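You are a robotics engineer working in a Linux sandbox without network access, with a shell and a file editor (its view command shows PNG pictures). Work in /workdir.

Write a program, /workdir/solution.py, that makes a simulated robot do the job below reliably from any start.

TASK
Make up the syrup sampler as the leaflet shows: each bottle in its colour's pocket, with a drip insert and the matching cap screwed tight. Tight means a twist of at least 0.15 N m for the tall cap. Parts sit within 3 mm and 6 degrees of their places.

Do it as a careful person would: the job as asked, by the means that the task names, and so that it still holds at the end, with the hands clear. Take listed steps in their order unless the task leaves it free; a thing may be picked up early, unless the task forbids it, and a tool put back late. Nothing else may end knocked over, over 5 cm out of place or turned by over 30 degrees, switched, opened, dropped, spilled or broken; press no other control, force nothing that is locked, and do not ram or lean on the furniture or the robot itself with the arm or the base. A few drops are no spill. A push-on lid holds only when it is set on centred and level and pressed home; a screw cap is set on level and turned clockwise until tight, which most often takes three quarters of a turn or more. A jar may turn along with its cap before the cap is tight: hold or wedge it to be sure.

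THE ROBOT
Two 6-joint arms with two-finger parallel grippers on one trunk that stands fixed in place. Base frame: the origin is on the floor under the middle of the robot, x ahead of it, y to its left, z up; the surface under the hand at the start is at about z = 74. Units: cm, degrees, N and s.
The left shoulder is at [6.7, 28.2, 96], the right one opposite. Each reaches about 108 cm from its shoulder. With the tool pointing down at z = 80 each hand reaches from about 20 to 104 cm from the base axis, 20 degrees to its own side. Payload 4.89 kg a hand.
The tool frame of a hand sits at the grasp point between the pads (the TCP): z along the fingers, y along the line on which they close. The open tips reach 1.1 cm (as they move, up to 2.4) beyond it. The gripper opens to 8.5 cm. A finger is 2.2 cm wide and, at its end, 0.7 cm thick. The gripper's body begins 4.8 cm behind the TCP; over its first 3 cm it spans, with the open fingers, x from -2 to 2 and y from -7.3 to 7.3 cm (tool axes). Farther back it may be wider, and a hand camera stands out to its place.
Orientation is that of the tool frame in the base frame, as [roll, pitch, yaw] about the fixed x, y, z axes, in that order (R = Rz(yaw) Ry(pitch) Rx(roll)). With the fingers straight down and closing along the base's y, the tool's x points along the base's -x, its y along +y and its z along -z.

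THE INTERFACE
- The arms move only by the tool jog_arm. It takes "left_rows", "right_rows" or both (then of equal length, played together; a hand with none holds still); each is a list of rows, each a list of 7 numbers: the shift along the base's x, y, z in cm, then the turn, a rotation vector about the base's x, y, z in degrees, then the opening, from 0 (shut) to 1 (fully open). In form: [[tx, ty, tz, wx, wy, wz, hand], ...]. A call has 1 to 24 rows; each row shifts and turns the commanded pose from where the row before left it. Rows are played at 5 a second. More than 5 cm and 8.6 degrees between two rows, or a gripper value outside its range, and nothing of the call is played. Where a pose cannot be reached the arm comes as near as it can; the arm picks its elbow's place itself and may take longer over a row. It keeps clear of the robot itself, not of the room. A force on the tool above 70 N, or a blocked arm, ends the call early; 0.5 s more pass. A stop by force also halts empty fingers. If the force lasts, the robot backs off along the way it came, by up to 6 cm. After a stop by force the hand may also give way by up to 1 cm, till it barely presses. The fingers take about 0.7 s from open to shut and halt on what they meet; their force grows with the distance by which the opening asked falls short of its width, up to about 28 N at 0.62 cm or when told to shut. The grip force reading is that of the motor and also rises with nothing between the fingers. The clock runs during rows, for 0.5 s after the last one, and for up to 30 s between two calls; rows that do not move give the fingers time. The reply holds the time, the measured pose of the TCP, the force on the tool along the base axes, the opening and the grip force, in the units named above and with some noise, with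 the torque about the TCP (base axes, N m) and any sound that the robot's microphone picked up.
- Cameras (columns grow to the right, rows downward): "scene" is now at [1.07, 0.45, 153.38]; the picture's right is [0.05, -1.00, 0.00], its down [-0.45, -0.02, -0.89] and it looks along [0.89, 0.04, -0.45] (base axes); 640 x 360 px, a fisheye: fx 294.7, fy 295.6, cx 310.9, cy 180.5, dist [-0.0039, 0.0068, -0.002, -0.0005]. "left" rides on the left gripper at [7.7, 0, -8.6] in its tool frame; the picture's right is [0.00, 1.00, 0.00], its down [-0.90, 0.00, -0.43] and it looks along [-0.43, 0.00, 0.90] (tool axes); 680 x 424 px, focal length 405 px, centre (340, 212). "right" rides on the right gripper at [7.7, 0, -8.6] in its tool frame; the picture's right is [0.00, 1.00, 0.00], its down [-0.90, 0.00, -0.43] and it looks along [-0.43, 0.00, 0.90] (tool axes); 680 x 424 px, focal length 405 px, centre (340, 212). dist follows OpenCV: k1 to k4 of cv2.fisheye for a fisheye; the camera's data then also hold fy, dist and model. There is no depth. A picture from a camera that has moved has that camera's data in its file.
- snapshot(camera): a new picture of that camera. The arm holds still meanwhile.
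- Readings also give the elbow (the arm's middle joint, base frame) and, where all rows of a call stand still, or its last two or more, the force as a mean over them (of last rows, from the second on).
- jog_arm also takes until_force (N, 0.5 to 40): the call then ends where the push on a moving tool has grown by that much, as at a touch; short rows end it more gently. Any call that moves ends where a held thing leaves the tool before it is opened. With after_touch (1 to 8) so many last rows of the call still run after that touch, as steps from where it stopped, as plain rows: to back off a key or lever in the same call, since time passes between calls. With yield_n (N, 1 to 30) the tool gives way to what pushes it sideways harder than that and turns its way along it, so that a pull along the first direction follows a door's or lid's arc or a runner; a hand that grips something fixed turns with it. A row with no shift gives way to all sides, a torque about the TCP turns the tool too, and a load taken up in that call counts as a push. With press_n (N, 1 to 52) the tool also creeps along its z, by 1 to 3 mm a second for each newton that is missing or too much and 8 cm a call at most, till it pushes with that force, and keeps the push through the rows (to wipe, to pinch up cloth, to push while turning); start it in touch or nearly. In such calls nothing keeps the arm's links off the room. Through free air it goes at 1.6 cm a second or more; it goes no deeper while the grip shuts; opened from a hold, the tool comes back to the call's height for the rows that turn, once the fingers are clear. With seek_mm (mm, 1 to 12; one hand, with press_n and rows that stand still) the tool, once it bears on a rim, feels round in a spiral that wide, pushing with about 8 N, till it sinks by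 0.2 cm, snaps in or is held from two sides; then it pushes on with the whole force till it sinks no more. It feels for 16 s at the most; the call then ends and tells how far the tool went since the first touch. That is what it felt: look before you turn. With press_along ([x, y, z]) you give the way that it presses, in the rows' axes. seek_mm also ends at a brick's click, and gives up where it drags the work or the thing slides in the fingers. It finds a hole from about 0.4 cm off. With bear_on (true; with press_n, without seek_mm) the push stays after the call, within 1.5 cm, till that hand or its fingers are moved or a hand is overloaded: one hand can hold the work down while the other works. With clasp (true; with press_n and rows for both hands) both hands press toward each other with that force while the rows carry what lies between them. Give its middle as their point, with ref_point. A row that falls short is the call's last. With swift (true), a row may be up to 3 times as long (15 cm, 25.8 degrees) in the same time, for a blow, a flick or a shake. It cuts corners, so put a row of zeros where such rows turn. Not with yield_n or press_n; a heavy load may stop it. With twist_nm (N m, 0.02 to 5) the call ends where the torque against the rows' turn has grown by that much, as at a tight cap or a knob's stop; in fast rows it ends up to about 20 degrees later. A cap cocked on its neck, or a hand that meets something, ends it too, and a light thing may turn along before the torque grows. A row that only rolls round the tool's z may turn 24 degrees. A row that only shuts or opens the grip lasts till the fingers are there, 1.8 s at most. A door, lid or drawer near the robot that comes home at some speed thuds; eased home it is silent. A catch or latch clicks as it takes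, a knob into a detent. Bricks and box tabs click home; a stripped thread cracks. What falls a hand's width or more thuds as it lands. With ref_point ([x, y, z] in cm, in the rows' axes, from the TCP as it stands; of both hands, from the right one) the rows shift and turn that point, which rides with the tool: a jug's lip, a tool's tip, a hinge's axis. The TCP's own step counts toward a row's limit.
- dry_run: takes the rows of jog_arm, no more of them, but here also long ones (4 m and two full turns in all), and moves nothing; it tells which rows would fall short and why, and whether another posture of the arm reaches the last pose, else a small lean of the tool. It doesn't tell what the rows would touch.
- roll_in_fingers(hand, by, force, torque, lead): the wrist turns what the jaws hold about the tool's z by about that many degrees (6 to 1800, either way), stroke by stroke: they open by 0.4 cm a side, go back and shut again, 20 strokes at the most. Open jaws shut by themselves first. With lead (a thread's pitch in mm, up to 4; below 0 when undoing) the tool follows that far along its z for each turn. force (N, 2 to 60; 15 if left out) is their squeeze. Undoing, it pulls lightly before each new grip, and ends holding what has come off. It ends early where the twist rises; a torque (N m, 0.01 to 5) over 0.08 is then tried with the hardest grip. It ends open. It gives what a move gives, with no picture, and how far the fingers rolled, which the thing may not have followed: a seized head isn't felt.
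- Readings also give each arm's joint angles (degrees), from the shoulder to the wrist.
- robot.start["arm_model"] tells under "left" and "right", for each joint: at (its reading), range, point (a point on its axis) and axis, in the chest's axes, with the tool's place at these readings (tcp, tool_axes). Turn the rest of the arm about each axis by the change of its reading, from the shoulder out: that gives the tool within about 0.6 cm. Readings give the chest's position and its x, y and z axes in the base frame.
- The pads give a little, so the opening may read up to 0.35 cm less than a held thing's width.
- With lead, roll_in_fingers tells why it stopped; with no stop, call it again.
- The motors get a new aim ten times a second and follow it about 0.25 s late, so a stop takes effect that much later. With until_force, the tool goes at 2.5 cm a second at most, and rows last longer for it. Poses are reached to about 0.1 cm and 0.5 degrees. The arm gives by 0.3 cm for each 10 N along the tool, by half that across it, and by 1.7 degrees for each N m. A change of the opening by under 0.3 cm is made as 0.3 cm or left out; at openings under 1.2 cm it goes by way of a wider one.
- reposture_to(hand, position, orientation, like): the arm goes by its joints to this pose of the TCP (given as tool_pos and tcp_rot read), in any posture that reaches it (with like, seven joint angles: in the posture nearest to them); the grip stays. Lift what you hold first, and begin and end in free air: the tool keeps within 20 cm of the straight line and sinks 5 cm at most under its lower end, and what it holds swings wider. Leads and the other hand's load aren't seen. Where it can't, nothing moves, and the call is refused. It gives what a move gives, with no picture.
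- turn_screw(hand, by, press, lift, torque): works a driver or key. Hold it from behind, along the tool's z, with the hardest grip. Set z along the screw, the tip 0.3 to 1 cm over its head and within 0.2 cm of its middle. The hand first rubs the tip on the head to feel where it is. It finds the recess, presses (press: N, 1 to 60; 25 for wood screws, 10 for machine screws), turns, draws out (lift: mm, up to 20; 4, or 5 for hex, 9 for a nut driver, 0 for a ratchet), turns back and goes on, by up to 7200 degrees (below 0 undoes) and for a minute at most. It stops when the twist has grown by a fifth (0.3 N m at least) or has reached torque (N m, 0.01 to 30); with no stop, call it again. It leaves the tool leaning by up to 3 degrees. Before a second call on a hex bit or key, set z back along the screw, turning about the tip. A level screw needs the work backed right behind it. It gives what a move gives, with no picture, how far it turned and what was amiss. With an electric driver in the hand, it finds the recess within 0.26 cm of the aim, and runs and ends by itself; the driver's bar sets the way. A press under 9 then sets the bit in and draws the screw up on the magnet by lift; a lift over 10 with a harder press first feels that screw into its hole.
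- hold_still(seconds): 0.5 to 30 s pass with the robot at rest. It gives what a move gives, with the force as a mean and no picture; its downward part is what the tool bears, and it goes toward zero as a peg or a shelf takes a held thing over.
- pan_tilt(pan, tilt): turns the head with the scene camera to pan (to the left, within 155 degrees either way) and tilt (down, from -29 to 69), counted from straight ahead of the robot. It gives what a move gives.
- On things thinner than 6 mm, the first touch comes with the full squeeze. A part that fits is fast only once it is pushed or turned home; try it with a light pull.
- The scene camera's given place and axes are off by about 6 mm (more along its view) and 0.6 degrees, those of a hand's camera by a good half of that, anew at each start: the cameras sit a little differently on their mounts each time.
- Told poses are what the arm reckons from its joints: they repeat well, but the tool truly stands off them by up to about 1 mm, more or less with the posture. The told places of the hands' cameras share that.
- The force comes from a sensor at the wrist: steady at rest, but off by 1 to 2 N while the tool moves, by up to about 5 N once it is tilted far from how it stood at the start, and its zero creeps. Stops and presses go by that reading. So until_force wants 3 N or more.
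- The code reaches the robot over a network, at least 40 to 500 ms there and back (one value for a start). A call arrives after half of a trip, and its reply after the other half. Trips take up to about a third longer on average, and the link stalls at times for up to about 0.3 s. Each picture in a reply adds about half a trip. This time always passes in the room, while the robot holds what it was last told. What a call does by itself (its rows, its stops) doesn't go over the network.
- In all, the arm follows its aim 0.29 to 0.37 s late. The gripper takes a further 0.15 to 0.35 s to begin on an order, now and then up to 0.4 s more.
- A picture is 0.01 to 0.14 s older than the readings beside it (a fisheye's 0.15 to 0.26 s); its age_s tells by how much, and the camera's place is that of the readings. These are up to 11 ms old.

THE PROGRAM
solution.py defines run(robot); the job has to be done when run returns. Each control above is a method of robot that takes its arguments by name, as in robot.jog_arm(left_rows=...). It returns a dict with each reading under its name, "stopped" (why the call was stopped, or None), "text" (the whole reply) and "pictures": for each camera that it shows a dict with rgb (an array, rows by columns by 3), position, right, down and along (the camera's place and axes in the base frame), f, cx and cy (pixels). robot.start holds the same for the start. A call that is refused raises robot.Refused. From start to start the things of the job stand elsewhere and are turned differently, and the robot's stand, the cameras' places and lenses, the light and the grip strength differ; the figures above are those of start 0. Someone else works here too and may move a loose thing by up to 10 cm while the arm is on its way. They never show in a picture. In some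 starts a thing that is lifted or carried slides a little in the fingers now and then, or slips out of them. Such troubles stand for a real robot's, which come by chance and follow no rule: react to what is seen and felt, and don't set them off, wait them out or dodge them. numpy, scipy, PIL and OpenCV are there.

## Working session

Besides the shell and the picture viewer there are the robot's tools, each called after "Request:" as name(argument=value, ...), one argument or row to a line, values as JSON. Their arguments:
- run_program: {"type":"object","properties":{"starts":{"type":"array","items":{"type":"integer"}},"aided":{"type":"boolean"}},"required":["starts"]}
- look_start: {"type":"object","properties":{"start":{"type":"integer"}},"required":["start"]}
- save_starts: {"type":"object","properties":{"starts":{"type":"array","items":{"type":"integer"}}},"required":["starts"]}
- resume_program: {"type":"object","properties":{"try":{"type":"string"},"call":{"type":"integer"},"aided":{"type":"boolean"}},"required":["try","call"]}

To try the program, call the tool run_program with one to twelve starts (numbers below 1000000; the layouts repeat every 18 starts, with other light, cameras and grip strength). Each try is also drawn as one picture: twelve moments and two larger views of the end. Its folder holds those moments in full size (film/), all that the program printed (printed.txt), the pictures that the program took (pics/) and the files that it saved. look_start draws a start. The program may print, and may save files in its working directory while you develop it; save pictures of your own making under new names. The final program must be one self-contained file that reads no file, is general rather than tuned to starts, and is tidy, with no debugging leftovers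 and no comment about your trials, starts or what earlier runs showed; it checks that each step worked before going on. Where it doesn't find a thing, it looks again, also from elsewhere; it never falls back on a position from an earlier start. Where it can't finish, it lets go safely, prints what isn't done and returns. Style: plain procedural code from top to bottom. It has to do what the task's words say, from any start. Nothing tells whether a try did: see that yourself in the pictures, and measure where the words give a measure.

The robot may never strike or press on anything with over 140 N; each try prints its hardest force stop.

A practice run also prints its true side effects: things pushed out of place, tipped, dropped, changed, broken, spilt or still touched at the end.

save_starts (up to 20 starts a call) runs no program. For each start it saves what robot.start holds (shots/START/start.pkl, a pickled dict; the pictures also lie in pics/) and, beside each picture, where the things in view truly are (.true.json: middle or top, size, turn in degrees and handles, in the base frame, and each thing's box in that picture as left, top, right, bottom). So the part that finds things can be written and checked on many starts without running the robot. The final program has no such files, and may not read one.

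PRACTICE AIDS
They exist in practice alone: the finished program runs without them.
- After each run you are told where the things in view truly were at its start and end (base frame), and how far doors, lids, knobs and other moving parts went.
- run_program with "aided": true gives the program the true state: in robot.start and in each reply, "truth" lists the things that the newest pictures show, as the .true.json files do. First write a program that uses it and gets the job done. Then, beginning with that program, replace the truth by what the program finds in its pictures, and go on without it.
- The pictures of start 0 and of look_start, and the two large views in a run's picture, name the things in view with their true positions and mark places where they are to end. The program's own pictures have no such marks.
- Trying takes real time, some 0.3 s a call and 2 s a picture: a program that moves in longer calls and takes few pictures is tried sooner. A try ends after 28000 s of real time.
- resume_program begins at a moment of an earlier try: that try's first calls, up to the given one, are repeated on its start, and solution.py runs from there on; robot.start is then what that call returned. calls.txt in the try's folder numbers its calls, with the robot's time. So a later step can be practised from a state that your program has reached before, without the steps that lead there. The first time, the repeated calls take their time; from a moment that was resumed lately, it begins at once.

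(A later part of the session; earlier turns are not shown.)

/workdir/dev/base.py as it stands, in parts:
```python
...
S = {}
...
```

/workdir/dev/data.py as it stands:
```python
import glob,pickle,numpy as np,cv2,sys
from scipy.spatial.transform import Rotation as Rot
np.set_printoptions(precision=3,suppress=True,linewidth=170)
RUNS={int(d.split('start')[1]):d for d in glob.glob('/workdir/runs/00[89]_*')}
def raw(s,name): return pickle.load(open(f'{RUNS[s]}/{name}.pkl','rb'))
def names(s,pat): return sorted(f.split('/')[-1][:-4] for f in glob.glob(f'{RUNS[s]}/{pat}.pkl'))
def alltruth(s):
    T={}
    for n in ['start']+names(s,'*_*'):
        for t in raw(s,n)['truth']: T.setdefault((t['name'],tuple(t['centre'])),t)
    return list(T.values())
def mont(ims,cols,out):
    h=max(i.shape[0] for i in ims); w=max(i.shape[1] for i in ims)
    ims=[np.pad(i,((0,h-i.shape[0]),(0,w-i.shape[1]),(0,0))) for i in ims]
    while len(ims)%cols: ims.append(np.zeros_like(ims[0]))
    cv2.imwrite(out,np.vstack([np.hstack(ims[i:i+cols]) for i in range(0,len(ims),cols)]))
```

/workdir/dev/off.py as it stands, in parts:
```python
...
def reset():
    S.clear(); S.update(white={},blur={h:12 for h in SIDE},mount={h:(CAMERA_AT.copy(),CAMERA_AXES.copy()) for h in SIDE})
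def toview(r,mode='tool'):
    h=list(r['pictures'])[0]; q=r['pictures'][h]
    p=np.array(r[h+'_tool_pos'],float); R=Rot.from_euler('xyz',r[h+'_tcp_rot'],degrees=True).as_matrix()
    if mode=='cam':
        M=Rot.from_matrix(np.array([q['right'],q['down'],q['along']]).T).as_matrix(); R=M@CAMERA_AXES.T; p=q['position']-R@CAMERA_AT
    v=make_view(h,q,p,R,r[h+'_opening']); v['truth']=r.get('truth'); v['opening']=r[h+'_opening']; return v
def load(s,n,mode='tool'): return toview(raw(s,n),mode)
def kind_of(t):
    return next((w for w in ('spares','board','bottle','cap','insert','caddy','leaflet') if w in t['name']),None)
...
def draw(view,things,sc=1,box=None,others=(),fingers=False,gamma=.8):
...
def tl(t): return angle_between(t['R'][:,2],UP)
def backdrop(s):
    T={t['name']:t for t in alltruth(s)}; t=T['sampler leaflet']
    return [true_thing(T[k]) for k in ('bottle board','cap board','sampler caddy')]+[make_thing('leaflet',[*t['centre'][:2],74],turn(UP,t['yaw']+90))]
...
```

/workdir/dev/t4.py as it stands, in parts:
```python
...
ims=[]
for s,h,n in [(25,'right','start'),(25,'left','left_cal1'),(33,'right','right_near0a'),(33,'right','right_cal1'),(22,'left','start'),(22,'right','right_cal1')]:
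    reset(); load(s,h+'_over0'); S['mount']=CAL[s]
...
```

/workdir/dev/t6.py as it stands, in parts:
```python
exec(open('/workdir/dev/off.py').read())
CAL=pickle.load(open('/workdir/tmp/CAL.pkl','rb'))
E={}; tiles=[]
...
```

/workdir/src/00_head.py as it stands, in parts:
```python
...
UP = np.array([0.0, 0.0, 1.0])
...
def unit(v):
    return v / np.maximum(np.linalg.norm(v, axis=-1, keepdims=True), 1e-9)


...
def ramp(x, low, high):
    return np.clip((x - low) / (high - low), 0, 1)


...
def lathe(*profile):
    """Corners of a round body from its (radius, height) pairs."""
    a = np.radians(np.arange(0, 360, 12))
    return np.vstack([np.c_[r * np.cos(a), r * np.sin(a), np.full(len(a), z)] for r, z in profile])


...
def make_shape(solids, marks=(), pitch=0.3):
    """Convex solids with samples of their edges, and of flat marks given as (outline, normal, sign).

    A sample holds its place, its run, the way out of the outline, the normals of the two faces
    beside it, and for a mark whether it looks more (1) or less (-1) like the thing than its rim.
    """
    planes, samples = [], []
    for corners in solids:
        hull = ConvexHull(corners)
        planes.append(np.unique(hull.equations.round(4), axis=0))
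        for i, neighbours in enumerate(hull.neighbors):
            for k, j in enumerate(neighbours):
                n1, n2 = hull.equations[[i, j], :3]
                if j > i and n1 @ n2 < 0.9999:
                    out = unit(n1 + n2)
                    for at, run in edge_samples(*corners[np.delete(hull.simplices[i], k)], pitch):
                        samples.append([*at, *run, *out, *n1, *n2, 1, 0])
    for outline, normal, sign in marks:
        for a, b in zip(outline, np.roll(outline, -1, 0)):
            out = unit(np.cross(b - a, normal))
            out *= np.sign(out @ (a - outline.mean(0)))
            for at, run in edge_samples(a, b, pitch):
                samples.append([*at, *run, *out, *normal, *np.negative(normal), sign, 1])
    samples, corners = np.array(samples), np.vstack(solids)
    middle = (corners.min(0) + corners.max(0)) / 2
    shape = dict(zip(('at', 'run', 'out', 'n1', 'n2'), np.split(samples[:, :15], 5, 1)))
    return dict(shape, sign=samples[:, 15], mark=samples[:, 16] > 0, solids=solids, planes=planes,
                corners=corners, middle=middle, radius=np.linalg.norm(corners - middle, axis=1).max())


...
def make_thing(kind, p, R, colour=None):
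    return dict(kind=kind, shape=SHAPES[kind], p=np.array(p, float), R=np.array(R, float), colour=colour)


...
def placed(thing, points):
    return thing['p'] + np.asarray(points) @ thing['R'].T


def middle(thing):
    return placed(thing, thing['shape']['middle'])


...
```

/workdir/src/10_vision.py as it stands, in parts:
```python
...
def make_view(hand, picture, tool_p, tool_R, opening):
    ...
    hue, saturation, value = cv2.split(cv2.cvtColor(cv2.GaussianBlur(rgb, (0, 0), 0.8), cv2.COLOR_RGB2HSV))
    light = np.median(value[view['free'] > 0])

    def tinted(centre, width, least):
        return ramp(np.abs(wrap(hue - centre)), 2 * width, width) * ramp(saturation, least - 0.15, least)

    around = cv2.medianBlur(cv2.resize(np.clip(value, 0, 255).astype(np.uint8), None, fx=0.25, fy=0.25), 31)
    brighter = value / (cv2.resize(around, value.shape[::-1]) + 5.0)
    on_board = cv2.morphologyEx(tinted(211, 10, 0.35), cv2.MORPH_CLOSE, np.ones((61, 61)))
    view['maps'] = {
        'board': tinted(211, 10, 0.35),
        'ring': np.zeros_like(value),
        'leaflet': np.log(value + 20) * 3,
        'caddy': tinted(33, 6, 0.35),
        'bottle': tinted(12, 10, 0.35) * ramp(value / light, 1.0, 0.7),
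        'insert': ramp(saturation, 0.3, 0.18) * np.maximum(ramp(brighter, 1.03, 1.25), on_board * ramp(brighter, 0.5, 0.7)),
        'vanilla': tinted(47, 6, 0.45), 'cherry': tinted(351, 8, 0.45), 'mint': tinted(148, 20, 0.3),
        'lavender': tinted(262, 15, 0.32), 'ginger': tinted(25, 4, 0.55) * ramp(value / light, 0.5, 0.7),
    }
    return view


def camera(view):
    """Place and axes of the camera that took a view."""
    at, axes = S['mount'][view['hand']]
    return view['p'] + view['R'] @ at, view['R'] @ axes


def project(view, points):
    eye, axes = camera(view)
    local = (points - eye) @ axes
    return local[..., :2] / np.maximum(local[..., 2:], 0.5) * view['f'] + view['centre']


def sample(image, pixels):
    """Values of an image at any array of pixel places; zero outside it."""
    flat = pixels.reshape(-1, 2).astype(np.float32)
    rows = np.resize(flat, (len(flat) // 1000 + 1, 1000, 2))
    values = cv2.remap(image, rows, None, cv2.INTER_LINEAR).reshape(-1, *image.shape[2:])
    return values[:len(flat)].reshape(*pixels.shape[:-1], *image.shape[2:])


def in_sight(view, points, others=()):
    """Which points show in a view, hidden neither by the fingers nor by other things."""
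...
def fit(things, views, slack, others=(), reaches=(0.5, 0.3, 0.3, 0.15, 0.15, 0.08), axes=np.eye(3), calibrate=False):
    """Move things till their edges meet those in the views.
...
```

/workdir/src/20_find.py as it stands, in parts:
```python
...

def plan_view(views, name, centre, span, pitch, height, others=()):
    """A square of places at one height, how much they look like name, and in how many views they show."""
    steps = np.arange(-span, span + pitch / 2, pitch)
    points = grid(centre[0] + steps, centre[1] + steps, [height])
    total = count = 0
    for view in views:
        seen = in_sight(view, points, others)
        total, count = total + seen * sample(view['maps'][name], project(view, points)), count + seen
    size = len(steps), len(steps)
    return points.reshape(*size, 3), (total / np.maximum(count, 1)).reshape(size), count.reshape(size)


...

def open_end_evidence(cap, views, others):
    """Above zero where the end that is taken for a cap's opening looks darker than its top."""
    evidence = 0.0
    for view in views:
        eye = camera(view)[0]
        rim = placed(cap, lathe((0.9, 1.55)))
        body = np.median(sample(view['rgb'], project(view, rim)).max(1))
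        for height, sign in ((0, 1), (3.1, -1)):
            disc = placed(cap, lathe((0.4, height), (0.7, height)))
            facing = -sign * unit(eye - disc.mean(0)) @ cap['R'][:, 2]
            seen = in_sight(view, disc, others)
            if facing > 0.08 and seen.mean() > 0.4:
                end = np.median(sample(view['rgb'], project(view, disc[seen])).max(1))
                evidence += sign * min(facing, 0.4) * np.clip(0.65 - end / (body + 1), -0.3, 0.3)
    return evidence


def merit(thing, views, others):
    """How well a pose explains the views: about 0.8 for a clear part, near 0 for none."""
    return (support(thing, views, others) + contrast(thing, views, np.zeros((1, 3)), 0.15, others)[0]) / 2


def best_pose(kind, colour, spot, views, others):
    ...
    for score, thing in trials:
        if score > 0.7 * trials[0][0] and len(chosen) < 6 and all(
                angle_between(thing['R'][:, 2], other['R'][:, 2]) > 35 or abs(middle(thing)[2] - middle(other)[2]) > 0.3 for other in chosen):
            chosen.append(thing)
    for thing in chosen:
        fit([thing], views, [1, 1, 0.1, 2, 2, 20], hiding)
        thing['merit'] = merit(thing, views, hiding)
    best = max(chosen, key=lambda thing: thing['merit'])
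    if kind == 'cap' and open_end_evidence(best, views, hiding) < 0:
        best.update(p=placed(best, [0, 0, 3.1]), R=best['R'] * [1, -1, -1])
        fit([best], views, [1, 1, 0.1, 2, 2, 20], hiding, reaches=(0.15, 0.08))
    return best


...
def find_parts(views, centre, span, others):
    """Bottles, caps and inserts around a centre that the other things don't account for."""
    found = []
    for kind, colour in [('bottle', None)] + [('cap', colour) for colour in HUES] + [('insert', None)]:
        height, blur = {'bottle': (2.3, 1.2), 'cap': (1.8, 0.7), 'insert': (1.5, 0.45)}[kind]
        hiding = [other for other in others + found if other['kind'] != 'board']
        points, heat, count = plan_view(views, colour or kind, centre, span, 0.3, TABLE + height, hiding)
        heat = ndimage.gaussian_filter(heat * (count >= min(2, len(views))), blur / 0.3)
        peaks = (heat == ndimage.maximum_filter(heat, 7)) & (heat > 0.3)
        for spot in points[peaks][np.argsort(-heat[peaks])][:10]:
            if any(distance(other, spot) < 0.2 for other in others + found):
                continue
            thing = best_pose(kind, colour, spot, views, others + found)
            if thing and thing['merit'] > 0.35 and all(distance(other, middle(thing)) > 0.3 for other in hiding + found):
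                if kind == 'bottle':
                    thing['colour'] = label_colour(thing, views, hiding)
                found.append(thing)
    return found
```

View /workdir/tmp/a.png

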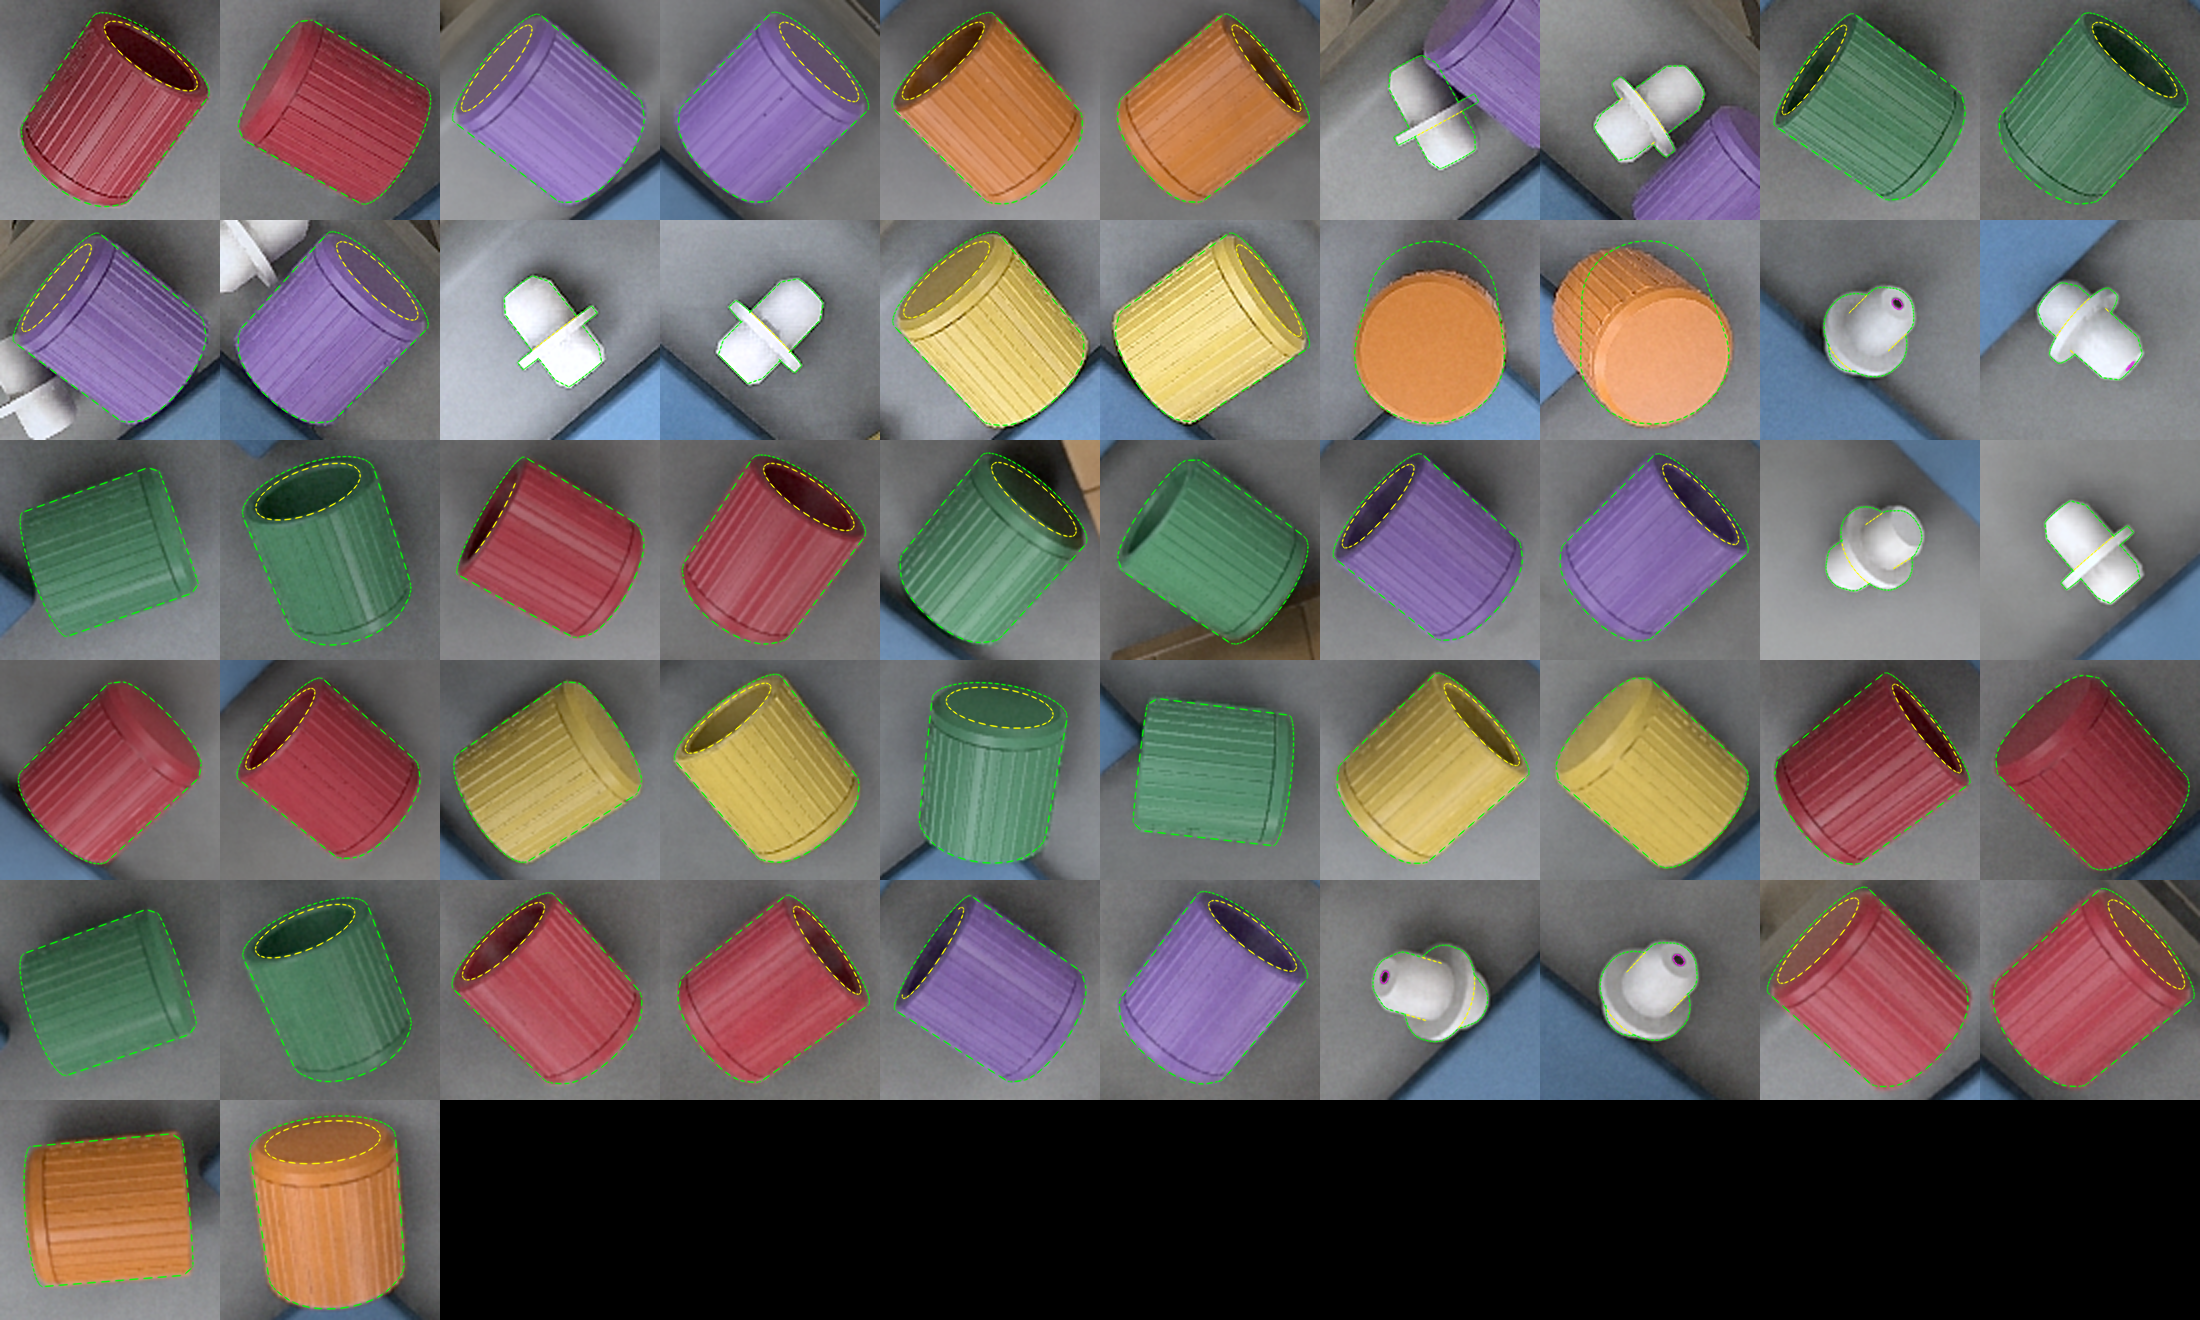

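```bash
cd /workdir && cat > dev/t7.py <<'EOF'
exec(open('/workdir/dev/off.py').read())
CAL=pickle.load(open('/workdir/tmp/CAL.pkl','rb'))
tiles=[]
for s,n,k in [(21,'left_near1','bottle'),(21,'left_near2','bottle'),(33,'left_near1','bottle'),(22,'right_near2','cap'),(24,'right_near0','insert')]:
    reset(); S['mount']=CAL[s]; B=backdrop(s); h=n.split('_')[0]; load(s,h+'_over0')
    V=[load(s,n+'a'),load(s,n+'b')]; c=V[0]['p']+[3*(h=='left'),0,0]
    if s==24: c=np.array([91.6,-10.9,75])
    F=find_parts(V,c,7,B); f=min((f for f in F if f['kind']==k),key=lambda f:np.linalg.norm((middle(f)-c)[:2]))
    tiles+=[draw(v,[f],3,(project(v,middle(f)),np.array([80,80]))) for v in V]
    if s==33:
        for v in V:
            w=dict(v,rgb=np.repeat(v['maps']['bottle'][...,None],3,2)*255); tiles.append(draw(w,[f],3,(project(v,middle(f)),np.array([80,80]))))
mont(tiles,4,'/workdir/tmp/b.png')
EOF
python3 dev/t7.py
```

```text
(no output)
```

View /workdir/tmp/b.png

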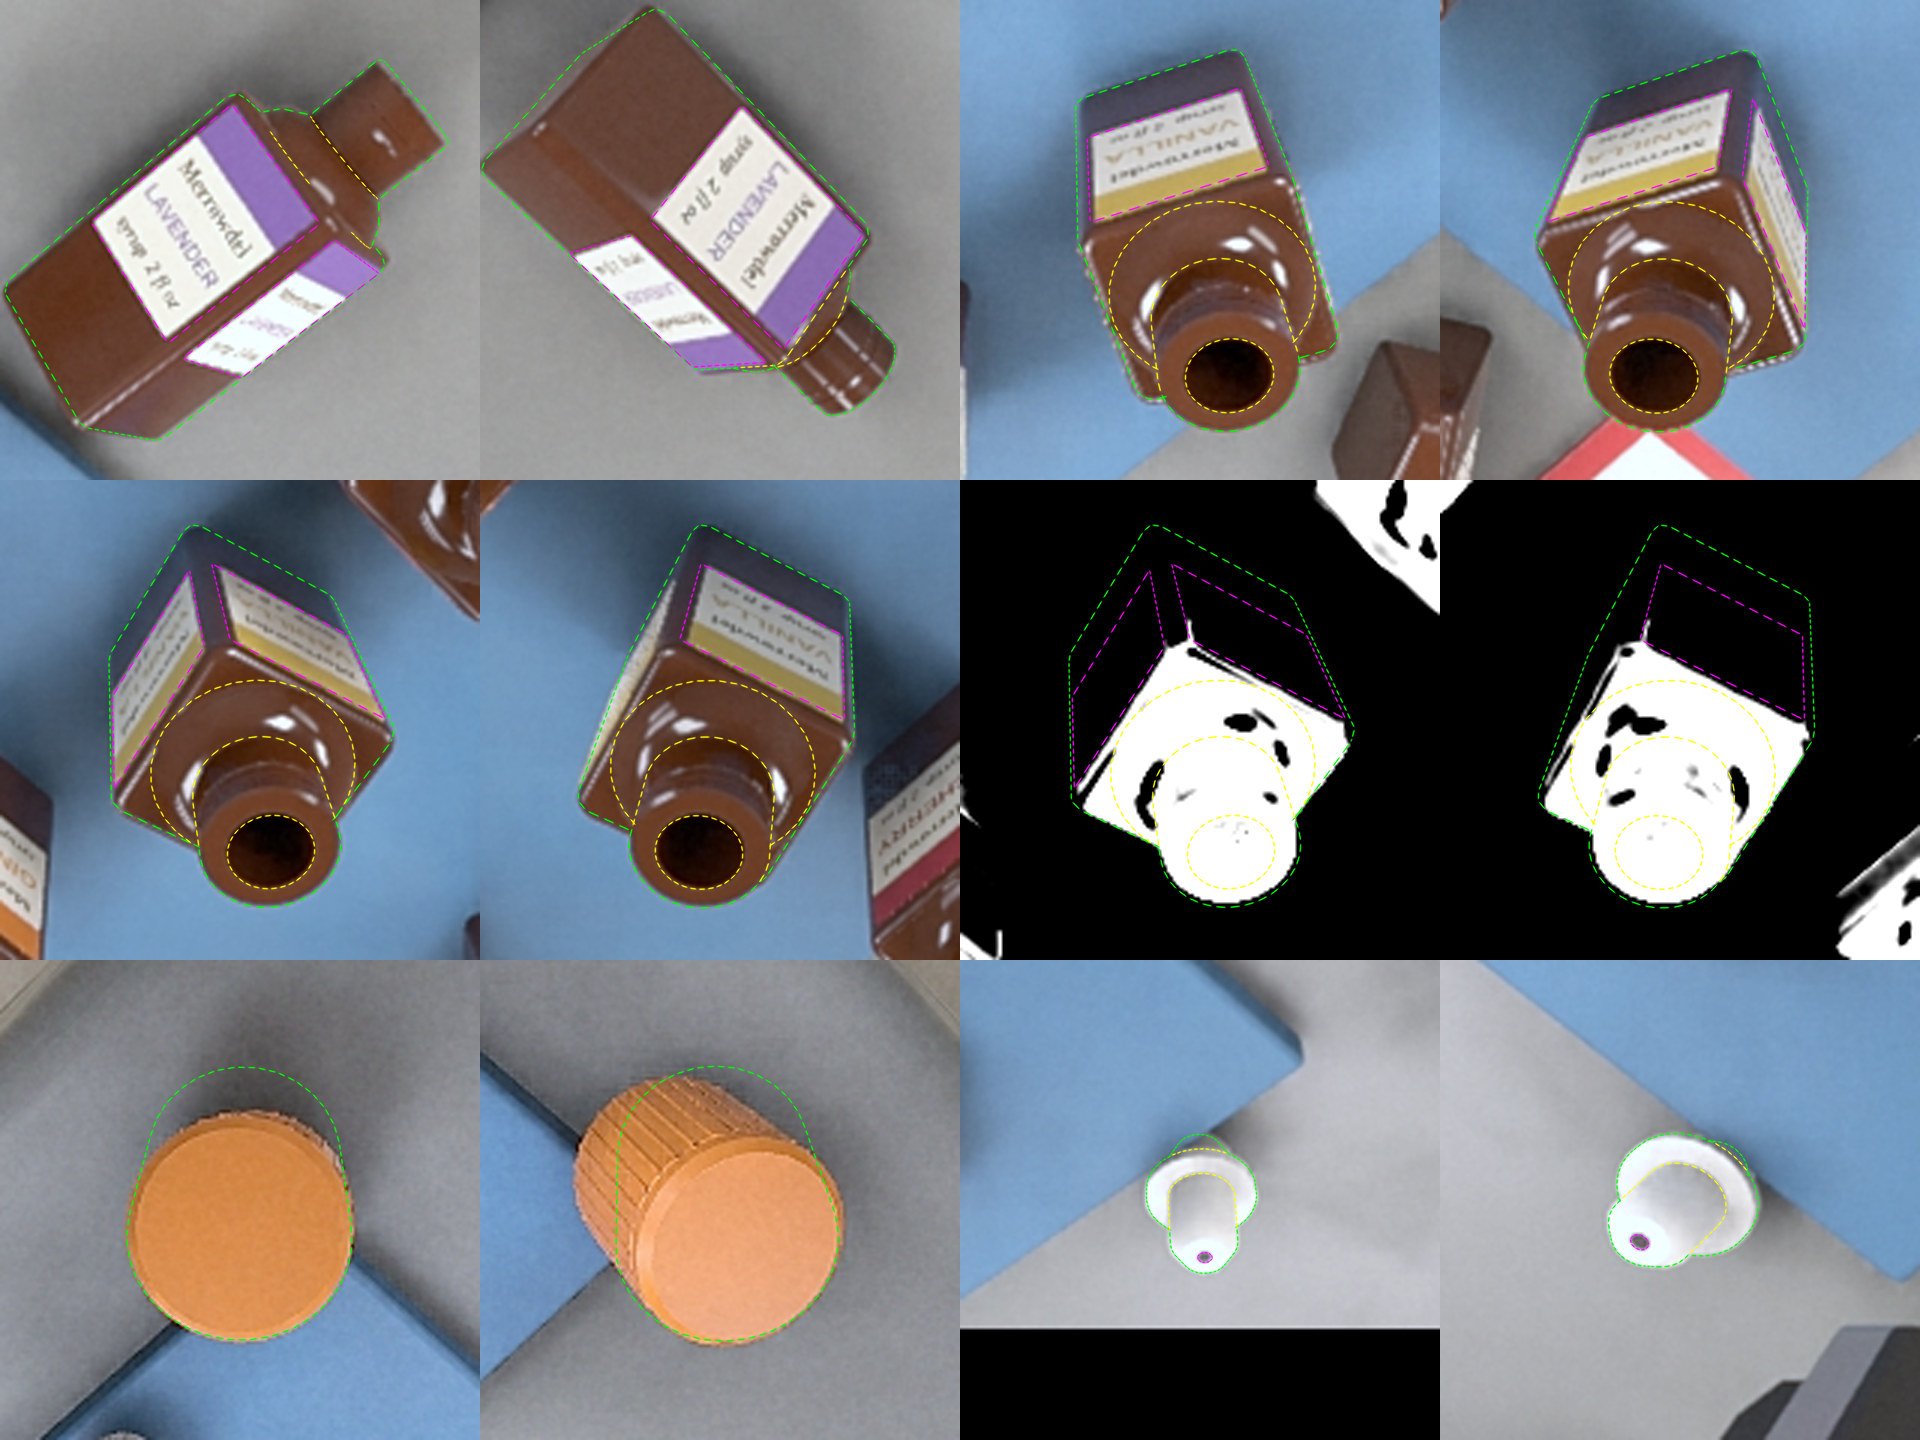

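```bash
cd /workdir && python3 - <<'EOF'
p='src/00_head.py'; s=open(p).read()
s=s.replace("""    planes, samples = [], []
    for corners in solids:
        hull = ConvexHull(corners)
        planes.append(np.unique(hull.equations.round(4), axis=0))
        for i, neighbours""","""    hulls, samples = [ConvexHull(corners) for corners in solids], []
    planes = [np.unique(hull.equations.round(4), axis=0) for hull in hulls]
    for corners, hull in zip(solids, hulls):
        for i, neighbours""")
s=s.replace("""                        samples.append([*at, *run, *out, *n1, *n2, 1, 0])
""","""                        if sum((faces @ [*at, 1]).max() < 0.01 for faces in planes) == 1:
                            samples.append([*at, *run, *out, *n1, *n2, 1, 0])
""")
open(p,'w').write(s)
p='src/10_vision.py'; s=open(p).read()
s=s.replace("""'bottle': tinted(12, 10, 0.35) * ramp(value / light, 1.0, 0.7),""","""'brown': brown,
        'bottle': np.maximum(brown, ramp(brighter, 0.75, 0.55) * (1 - blue)),""")
s=s.replace("""    on_board = cv2.morphologyEx(tinted(211, 10, 0.35), cv2.MORPH_CLOSE, np.ones((61, 61)))
""","""    blue, brown = tinted(211, 8, 0.35), tinted(12, 8, 0.35) * ramp(value / light, 1.0, 0.7)
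    on_board = cv2.morphologyEx(blue, cv2.MORPH_CLOSE, np.ones((61, 61)))
""")
s=s.replace("'board': tinted(211, 10, 0.35),","'board': blue,")
open(p,'w').write(s)
p='src/20_find.py'; s=open(p).read()
s=s.replace("""height, blur = {'bottle': (2.3, 1.2), 'cap': (1.8, 0.7), 'insert': (1.5, 0.45)}[kind]""","""name, height, blur = {'bottle': ('bottle', 2.8, 1.2), 'cap': (colour, 1.8, 0.7), 'insert': ('insert', 1.5, 0.45)}[kind]""")
s=s.replace("plan_view(views, colour or kind,","plan_view(views, name,")
s=s.replace("""    if kind == 'cap' and open_end""","""    leaning = dict(best)
    fit([leaning], views, [1, 1, 0.5, 20, 20, 20], hiding, reaches=(0.8, 0.8, 0.8, 0.5, 0.5, 0.3, 0.15, 0.08))
    leaning['merit'] = merit(leaning, views, hiding)
    if leaning['merit'] > best['merit'] + 0.1:
        best = leaning
    if kind == 'cap' and open_end""")
open(p,'w').write(s)
EOF
cat > dev/t8.py <<'EOF'
exec(open('/workdir/dev/off.py').read())
CAL=pickle.load(open('/workdir/tmp/CAL.pkl','rb'))
out=[]
for s in sorted(RUNS):
    reset(); S['mount']=CAL[s]; B=backdrop(s); h='right'; load(s,h+'_over0')
    for n in names(s,h+'_near*a'):
        V=[load(s,n),load(s,n[:-1]+'b')]; c=V[0]['p']
        if not any(kind_of(t)=='cap' and np.linalg.norm((t['centre']-c)[:2])<1.5 for t in V[1]['truth']): continue
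        F=[f for f in find_parts(V,c,4,B) if f['kind']=='cap']; f=min(F,key=lambda f:np.linalg.norm((middle(f)-c)[:2]))
        out.append((s,n,f['colour'],f['p'],f['R']))
pickle.dump(out,open('/workdir/tmp/caps.pkl','wb'))
EOF
python3 dev/t8.py; cat > dev/t9.py <<'EOF'
exec(open('/workdir/dev/off.py').read())
CAL=pickle.load(open('/workdir/tmp/CAL.pkl','rb'))
for s,n,col,p,R in pickle.load(open('/workdir/tmp/caps.pkl','rb')):
    reset(); S['mount']=CAL[s]; load(s,'right_over0'); V=[load(s,n),load(s,n[:-1]+'b')]; f=make_thing('cap',p,R,col); out=f'{s} {n} {col:9s} t{tl(f):3.0f} '
    zs=np.arange(0.1,3.01,0.025)
    for v in V:
        eye=camera(v)[0]; ring=lathe((1.42,0)); facing=unit(ring@R.T)@unit(eye-middle(f)); ring=ring[facing>max(.2,.6*facing.max())]
        if len(ring):
            prof=sample(v['rgb'],project(v,placed(f,ring[None]+zs[:,None,None]*UP))).sum(2).mean(1)
            dip=(np.minimum(prof[:-8],prof[8:])-prof[4:-4])/prof.mean(); z=zs[4:-4]
            lo,hi=(z<.8),(z>2.3); out+=f'| lo {dip[lo].max():.3f}@{z[lo][dip[lo].argmax()]:.2f} hi {dip[hi].max():.3f}@{z[hi][dip[hi].argmax()]:.2f} '
        for hgt,sg in((0,1),(3.1,-1)):
            fc=-sg*unit(eye-placed(f,[0,0,hgt]))@R[:,2]
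            if fc>.08:
                a=[np.median(sample(v['rgb'],project(v,placed(f,lathe((r,hgt))))).sum(1)) for r in (.6,1.27)]; out+=f"{'B' if sg>0 else 'T'}{fc:.2f}:{a[0]/a[1]:.2f} "
    print(out)
EOF
python3 dev/t9.py
```

```text
19 right_near0a cherry    t 90 | lo 0.022@0.20 hi 0.588@2.70 B0.30:0.29 | lo 0.013@0.77 hi 0.264@2.67 T0.14:0.93 
19 right_near1a vanilla   t  1 | lo 0.004@0.20 hi 0.095@2.65 T0.85:1.00 | lo 0.002@0.22 hi 0.269@2.67 T0.85:0.99 
20 right_near0a lavender  t 90 | lo 0.269@0.37 hi 0.007@2.55 B0.22:0.99 | lo 0.280@0.37 hi 0.002@2.45 B0.25:0.93 
20 right_near1a ginger    t 89 | lo 0.003@0.32 hi 0.289@2.70 B0.25:0.73 | lo 0.012@0.70 hi 0.281@2.70 B0.18:0.58 
20 right_near2a vanilla   t  1 | lo -0.004@0.20 hi 0.163@2.67 T0.85:1.02 | lo 0.006@0.25 hi 0.105@2.62 T0.86:1.02 
21 right_near1a mint      t 90 | lo 0.045@0.25 hi 0.451@2.72 B0.18:0.62 | lo 0.014@0.20 hi 0.549@2.70 B0.27:0.48 
21 right_near2a lavender  t 90 | lo 0.463@0.37 hi 0.008@2.90 B0.20:1.03 | lo 0.407@0.35 hi 0.011@2.77 B0.26:0.93 
21 right_near3a vanilla   t  1 | lo 0.009@0.50 hi 0.112@2.67 T0.87:1.01 | lo 0.001@0.57 hi 0.142@2.62 T0.86:0.99 
22 right_near1a vanilla   t 90 | lo 0.348@0.37 hi 0.020@2.90 B0.28:0.88 | lo 0.336@0.35 hi 0.022@2.72 B0.19:0.84 
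22 right_near2a ginger    t 21 T0.99:1.02 | lo 0.015@0.20 hi 0.093@2.75 T0.84:1.03 
22 right_near3a cherry    t  0 | lo 0.004@0.32 hi 0.172@2.72 T0.84:1.03 | lo 0.016@0.60 hi 0.227@2.70 T0.82:0.99 
23 right_near1a mint      t 91 | lo 0.017@0.27 hi 0.310@2.67 | lo 0.019@0.62 hi 0.321@2.70 B0.40:0.57 
23 right_near2a vanilla   t  1 | lo 0.006@0.27 hi 0.024@2.60 T0.86:1.01 | lo 0.009@0.27 hi 0.099@2.65 T0.86:1.01 
24 right_near1a vanilla   t  1 | lo -0.002@0.20 hi 0.075@2.62 T0.85:1.01 | lo 0.007@0.22 hi 0.090@2.65 T0.86:1.01 
25 right_near0a cherry    t 90 | lo 0.011@0.47 hi 0.287@2.70 B0.14:0.54 | lo 0.006@0.50 hi 0.207@2.72 B0.29:0.54 
25 right_near1a mint      t 90 | lo 0.200@0.35 hi 0.012@2.67 B0.28:0.80 | lo 0.321@0.35 hi 0.006@2.35 T0.18:0.86 
25 right_near2a lavender  t 90 | lo 0.009@0.65 hi 0.252@2.72 B0.22:0.65 | lo 0.011@0.30 hi 0.271@2.67 B0.25:0.56 
25 right_near3a vanilla   t  1 | lo 0.002@0.20 hi 0.019@2.50 T0.86:1.00 | lo -0.003@0.20 hi 0.112@2.62 T0.86:1.02 
26 right_near1a cherry    t 90 | lo 0.008@0.55 hi 0.143@2.70 T0.24:0.95 | lo 0.010@0.32 hi 0.295@2.70 B0.23:0.68 
26 right_near2a vanilla   t  1 | lo 0.009@0.37 hi 0.061@2.62 T0.86:1.00 | lo -0.010@0.22 hi 0.073@2.62 T0.86:1.01 
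27 right_near0a vanilla   t 89 | lo 0.008@0.25 hi 0.174@2.70 T0.19:1.01 | lo 0.013@0.47 hi 0.351@2.70 B0.25:0.62 
27 right_near1a mint      t 90 | lo 0.260@0.37 hi 0.009@2.47 B0.35:1.01 | lo 0.326@0.37 hi 0.011@2.60 
27 right_near2a cherry    t  1 | lo 0.004@0.67 hi 0.099@2.75 T0.87:1.00 | lo -0.002@0.45 hi 0.111@2.60 T0.86:0.99 
28 right_near0a vanilla   t  1 | lo 0.003@0.27 hi 0.017@2.77 T0.87:1.02 | lo -0.006@0.27 hi 0.020@2.55 T0.85:1.03 
29 right_near0a vanilla   t 88 | lo 0.013@0.20 hi 0.205@2.70 B0.21:0.52 | lo 0.005@0.80 hi 0.147@2.67 T0.25:0.97 
29 right_near1a cherry    t  0 | lo -0.008@0.20 hi 0.133@2.72 T0.84:1.03 | lo -0.009@0.60 hi 0.184@2.72 T0.83:1.00 
31 right_near0a cherry    t 89 | lo 0.021@0.50 hi 0.372@2.72 B0.17:0.36 | lo 0.009@0.57 hi 0.081@2.72 T0.28:0.97 
31 right_near1a vanilla   t  1 | lo 0.006@0.25 hi 0.022@2.42 T0.85:1.01 | lo 0.010@0.30 hi 0.143@2.62 T0.86:1.01 
32 right_near0a mint      t 90 | lo 0.018@0.70 hi 0.262@2.67 | lo 0.011@0.70 hi 0.217@2.72 B0.34:0.54 
32 right_near1a vanilla   t  1 | lo 0.003@0.35 hi 0.095@2.70 T0.87:1.02 | lo -0.002@0.20 hi 0.030@2.60 T0.86:1.03 
33 right_near0a cherry    t 90 | lo 0.012@0.62 hi 0.202@2.70 B0.26:0.73 | lo 0.007@0.60 hi 0.270@2.70 B0.20:0.53 
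33 right_near1a lavender  t 88 | lo 0.024@0.72 hi 0.204@2.70 B0.15:0.63 | lo 0.014@0.55 hi 0.241@2.70 B0.25:0.59 
33 right_near2a vanilla   t  1 | lo 0.006@0.20 hi 0.000@2.65 T0.86:1.03 | lo -0.004@0.52 hi 0.090@2.65 T0.86:0.99 
34 right_near1a vanilla   t  1 | lo 0.016@0.20 hi 0.078@2.65 T0.85:1.02 | lo 0.009@0.25 hi 0.115@2.62 T0.85:1.01 
35 right_near0a cherry    t 91 | lo 0.245@0.37 hi 0.005@2.72 B0.23:1.01 | lo 0.223@0.35 hi 0.012@2.40 B0.23:0.96 
35 right_near1a ginger    t 90 | lo 0.279@0.37 hi 0.008@2.80 | lo 0.257@0.35 hi 0.008@2.45 B0.36:0.99 
35 right_near2a vanilla   t  0 | lo 0.002@0.35 hi 0.024@2.70 T0.86:1.02 | lo 0.000@0.20 hi 0.110@2.65 T0.86:1.03 
```

```bash
cd /workdir && df -h . | tail -1 && du -sh runs && ls runs/009_start20/pics | head -8 && head -5 runs/009_start20/calls.txt | cut -c1-200 && python3 - <<'EOF'
import sys; sys.path.insert(0,'/workdir/dev')
from data import *
r=raw(20,'left_over0'); f=sorted(glob.glob('runs/009_start20/pics/*left.png'))
for k in f[:3]: print(k,np.abs(cv2.imread(k)[...,::-1].astype(int)-r['pictures']['left']['rgb']).max())
print(r['text'][:1500]); print(r.keys())
p='src/20_find.py'; s=open(p).read()
a=s.index('def open_end_evidence'); b=s.index('def merit')
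s=s[:a]+'''def right_way_round(cap, views, others):
    """Above zero if a cap's groove and its dark opening show at the ends where its pose has them."""
    evidence, heights = 0.0, np.arange(0.1, 3.01, 0.025)
    for view in views:
        eye = camera(view)[0]
        side = lathe((1.42, 0))
        facing = unit(side @ cap['R'].T) @ unit(eye - middle(cap))
        side = side[(facing > max(0.2, 0.6 * facing.max())) & in_sight(view, placed(cap, side + 1.55 * UP), others)]
        if len(side):
            profile = sample(view['rgb'], project(view, placed(cap, side + heights[:, None, None] * UP))).sum(2).mean(1)
            dip = (np.minimum(profile[:-8], profile[8:]) - profile[4:-4]) / (profile.mean() + 1)
            evidence += dip[-18:].max() - dip[:18].max()
        for height, sign in ((0, 1), (3.1, -1)):
            inner, rim = (placed(cap, lathe((radius, height))) for radius in (0.6, 1.27))
            facing = -sign * unit(eye - rim.mean(0)) @ cap['R'][:, 2]
            if facing > 0.1 and in_sight(view, inner, others).mean() > 0.7:
                inner, rim = (np.median(sample(view['rgb'], project(view, points)).sum(1)) for points in (inner, rim))
                evidence += sign * facing * np.clip(0.82 - inner / (rim + 1), -0.2, 0.3)
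    return evidence


'''+s[b:]
s=s.replace("open_end_evidence(best","right_way_round(best")
open(p,'w').write(s)
EOF
grep -h -i -o "stopped[^\n]*" runs/006_start0/printed.txt | head -3; grep -i "touch\|twist" runs/006_start0/printed.txt | cut -c1-420 | head -8
```

```text
/dev/vda        252G  2.2G   79G   3% /
744M	runs
000_left.json
000_left.png
000_right.json
000_right.png
000_scene.json
000_scene.png
004_left.json
004_left.png
1 2.6 s jog_arm
2 5.0 s jog_arm
3 5.4 s snapshot
4 8.2 s jog_arm
5 8.6 s snapshot
runs/009_start20/pics/000_left.png 241
runs/009_start20/pics/004_left.png 0
runs/009_start20/pics/006_left.png 203
taken
dict_keys(['stopped', 'text', 'time_s', 'left_tool_pos', 'left_tcp_rot', 'left_ft_force', 'left_wrist_torque', 'left_opening', 'left_finger_force', 'left_joint angles', 'left_elbow', 'right_tool_pos', 'right_tcp_rot', 'right_ft_force', 'right_wrist_torque', 'right_opening', 'right_finger_force', 'right_joint angles', 'right_elbow', "left joints allow a turn about the tool's z of", 'chest position', 'chest axes', 'head pan, tilt', 'truth', 'pictures', 'taken'])
stopped i
stopped i
stopped i
roll 205.6 [58.09, 9.38, 85.12] [-179.6, 0.4, 151.4] F [0.0, -0.1, 0.1] T [0.03, 0.0, 0.0] o 4.32 0.0 ['fingers rolled: 472.0', 'strokes: 5', 'stopped: the twist at the wrist rose to the torque asked for']
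stopped: the twist at the wrist rose to the torque asked for
```

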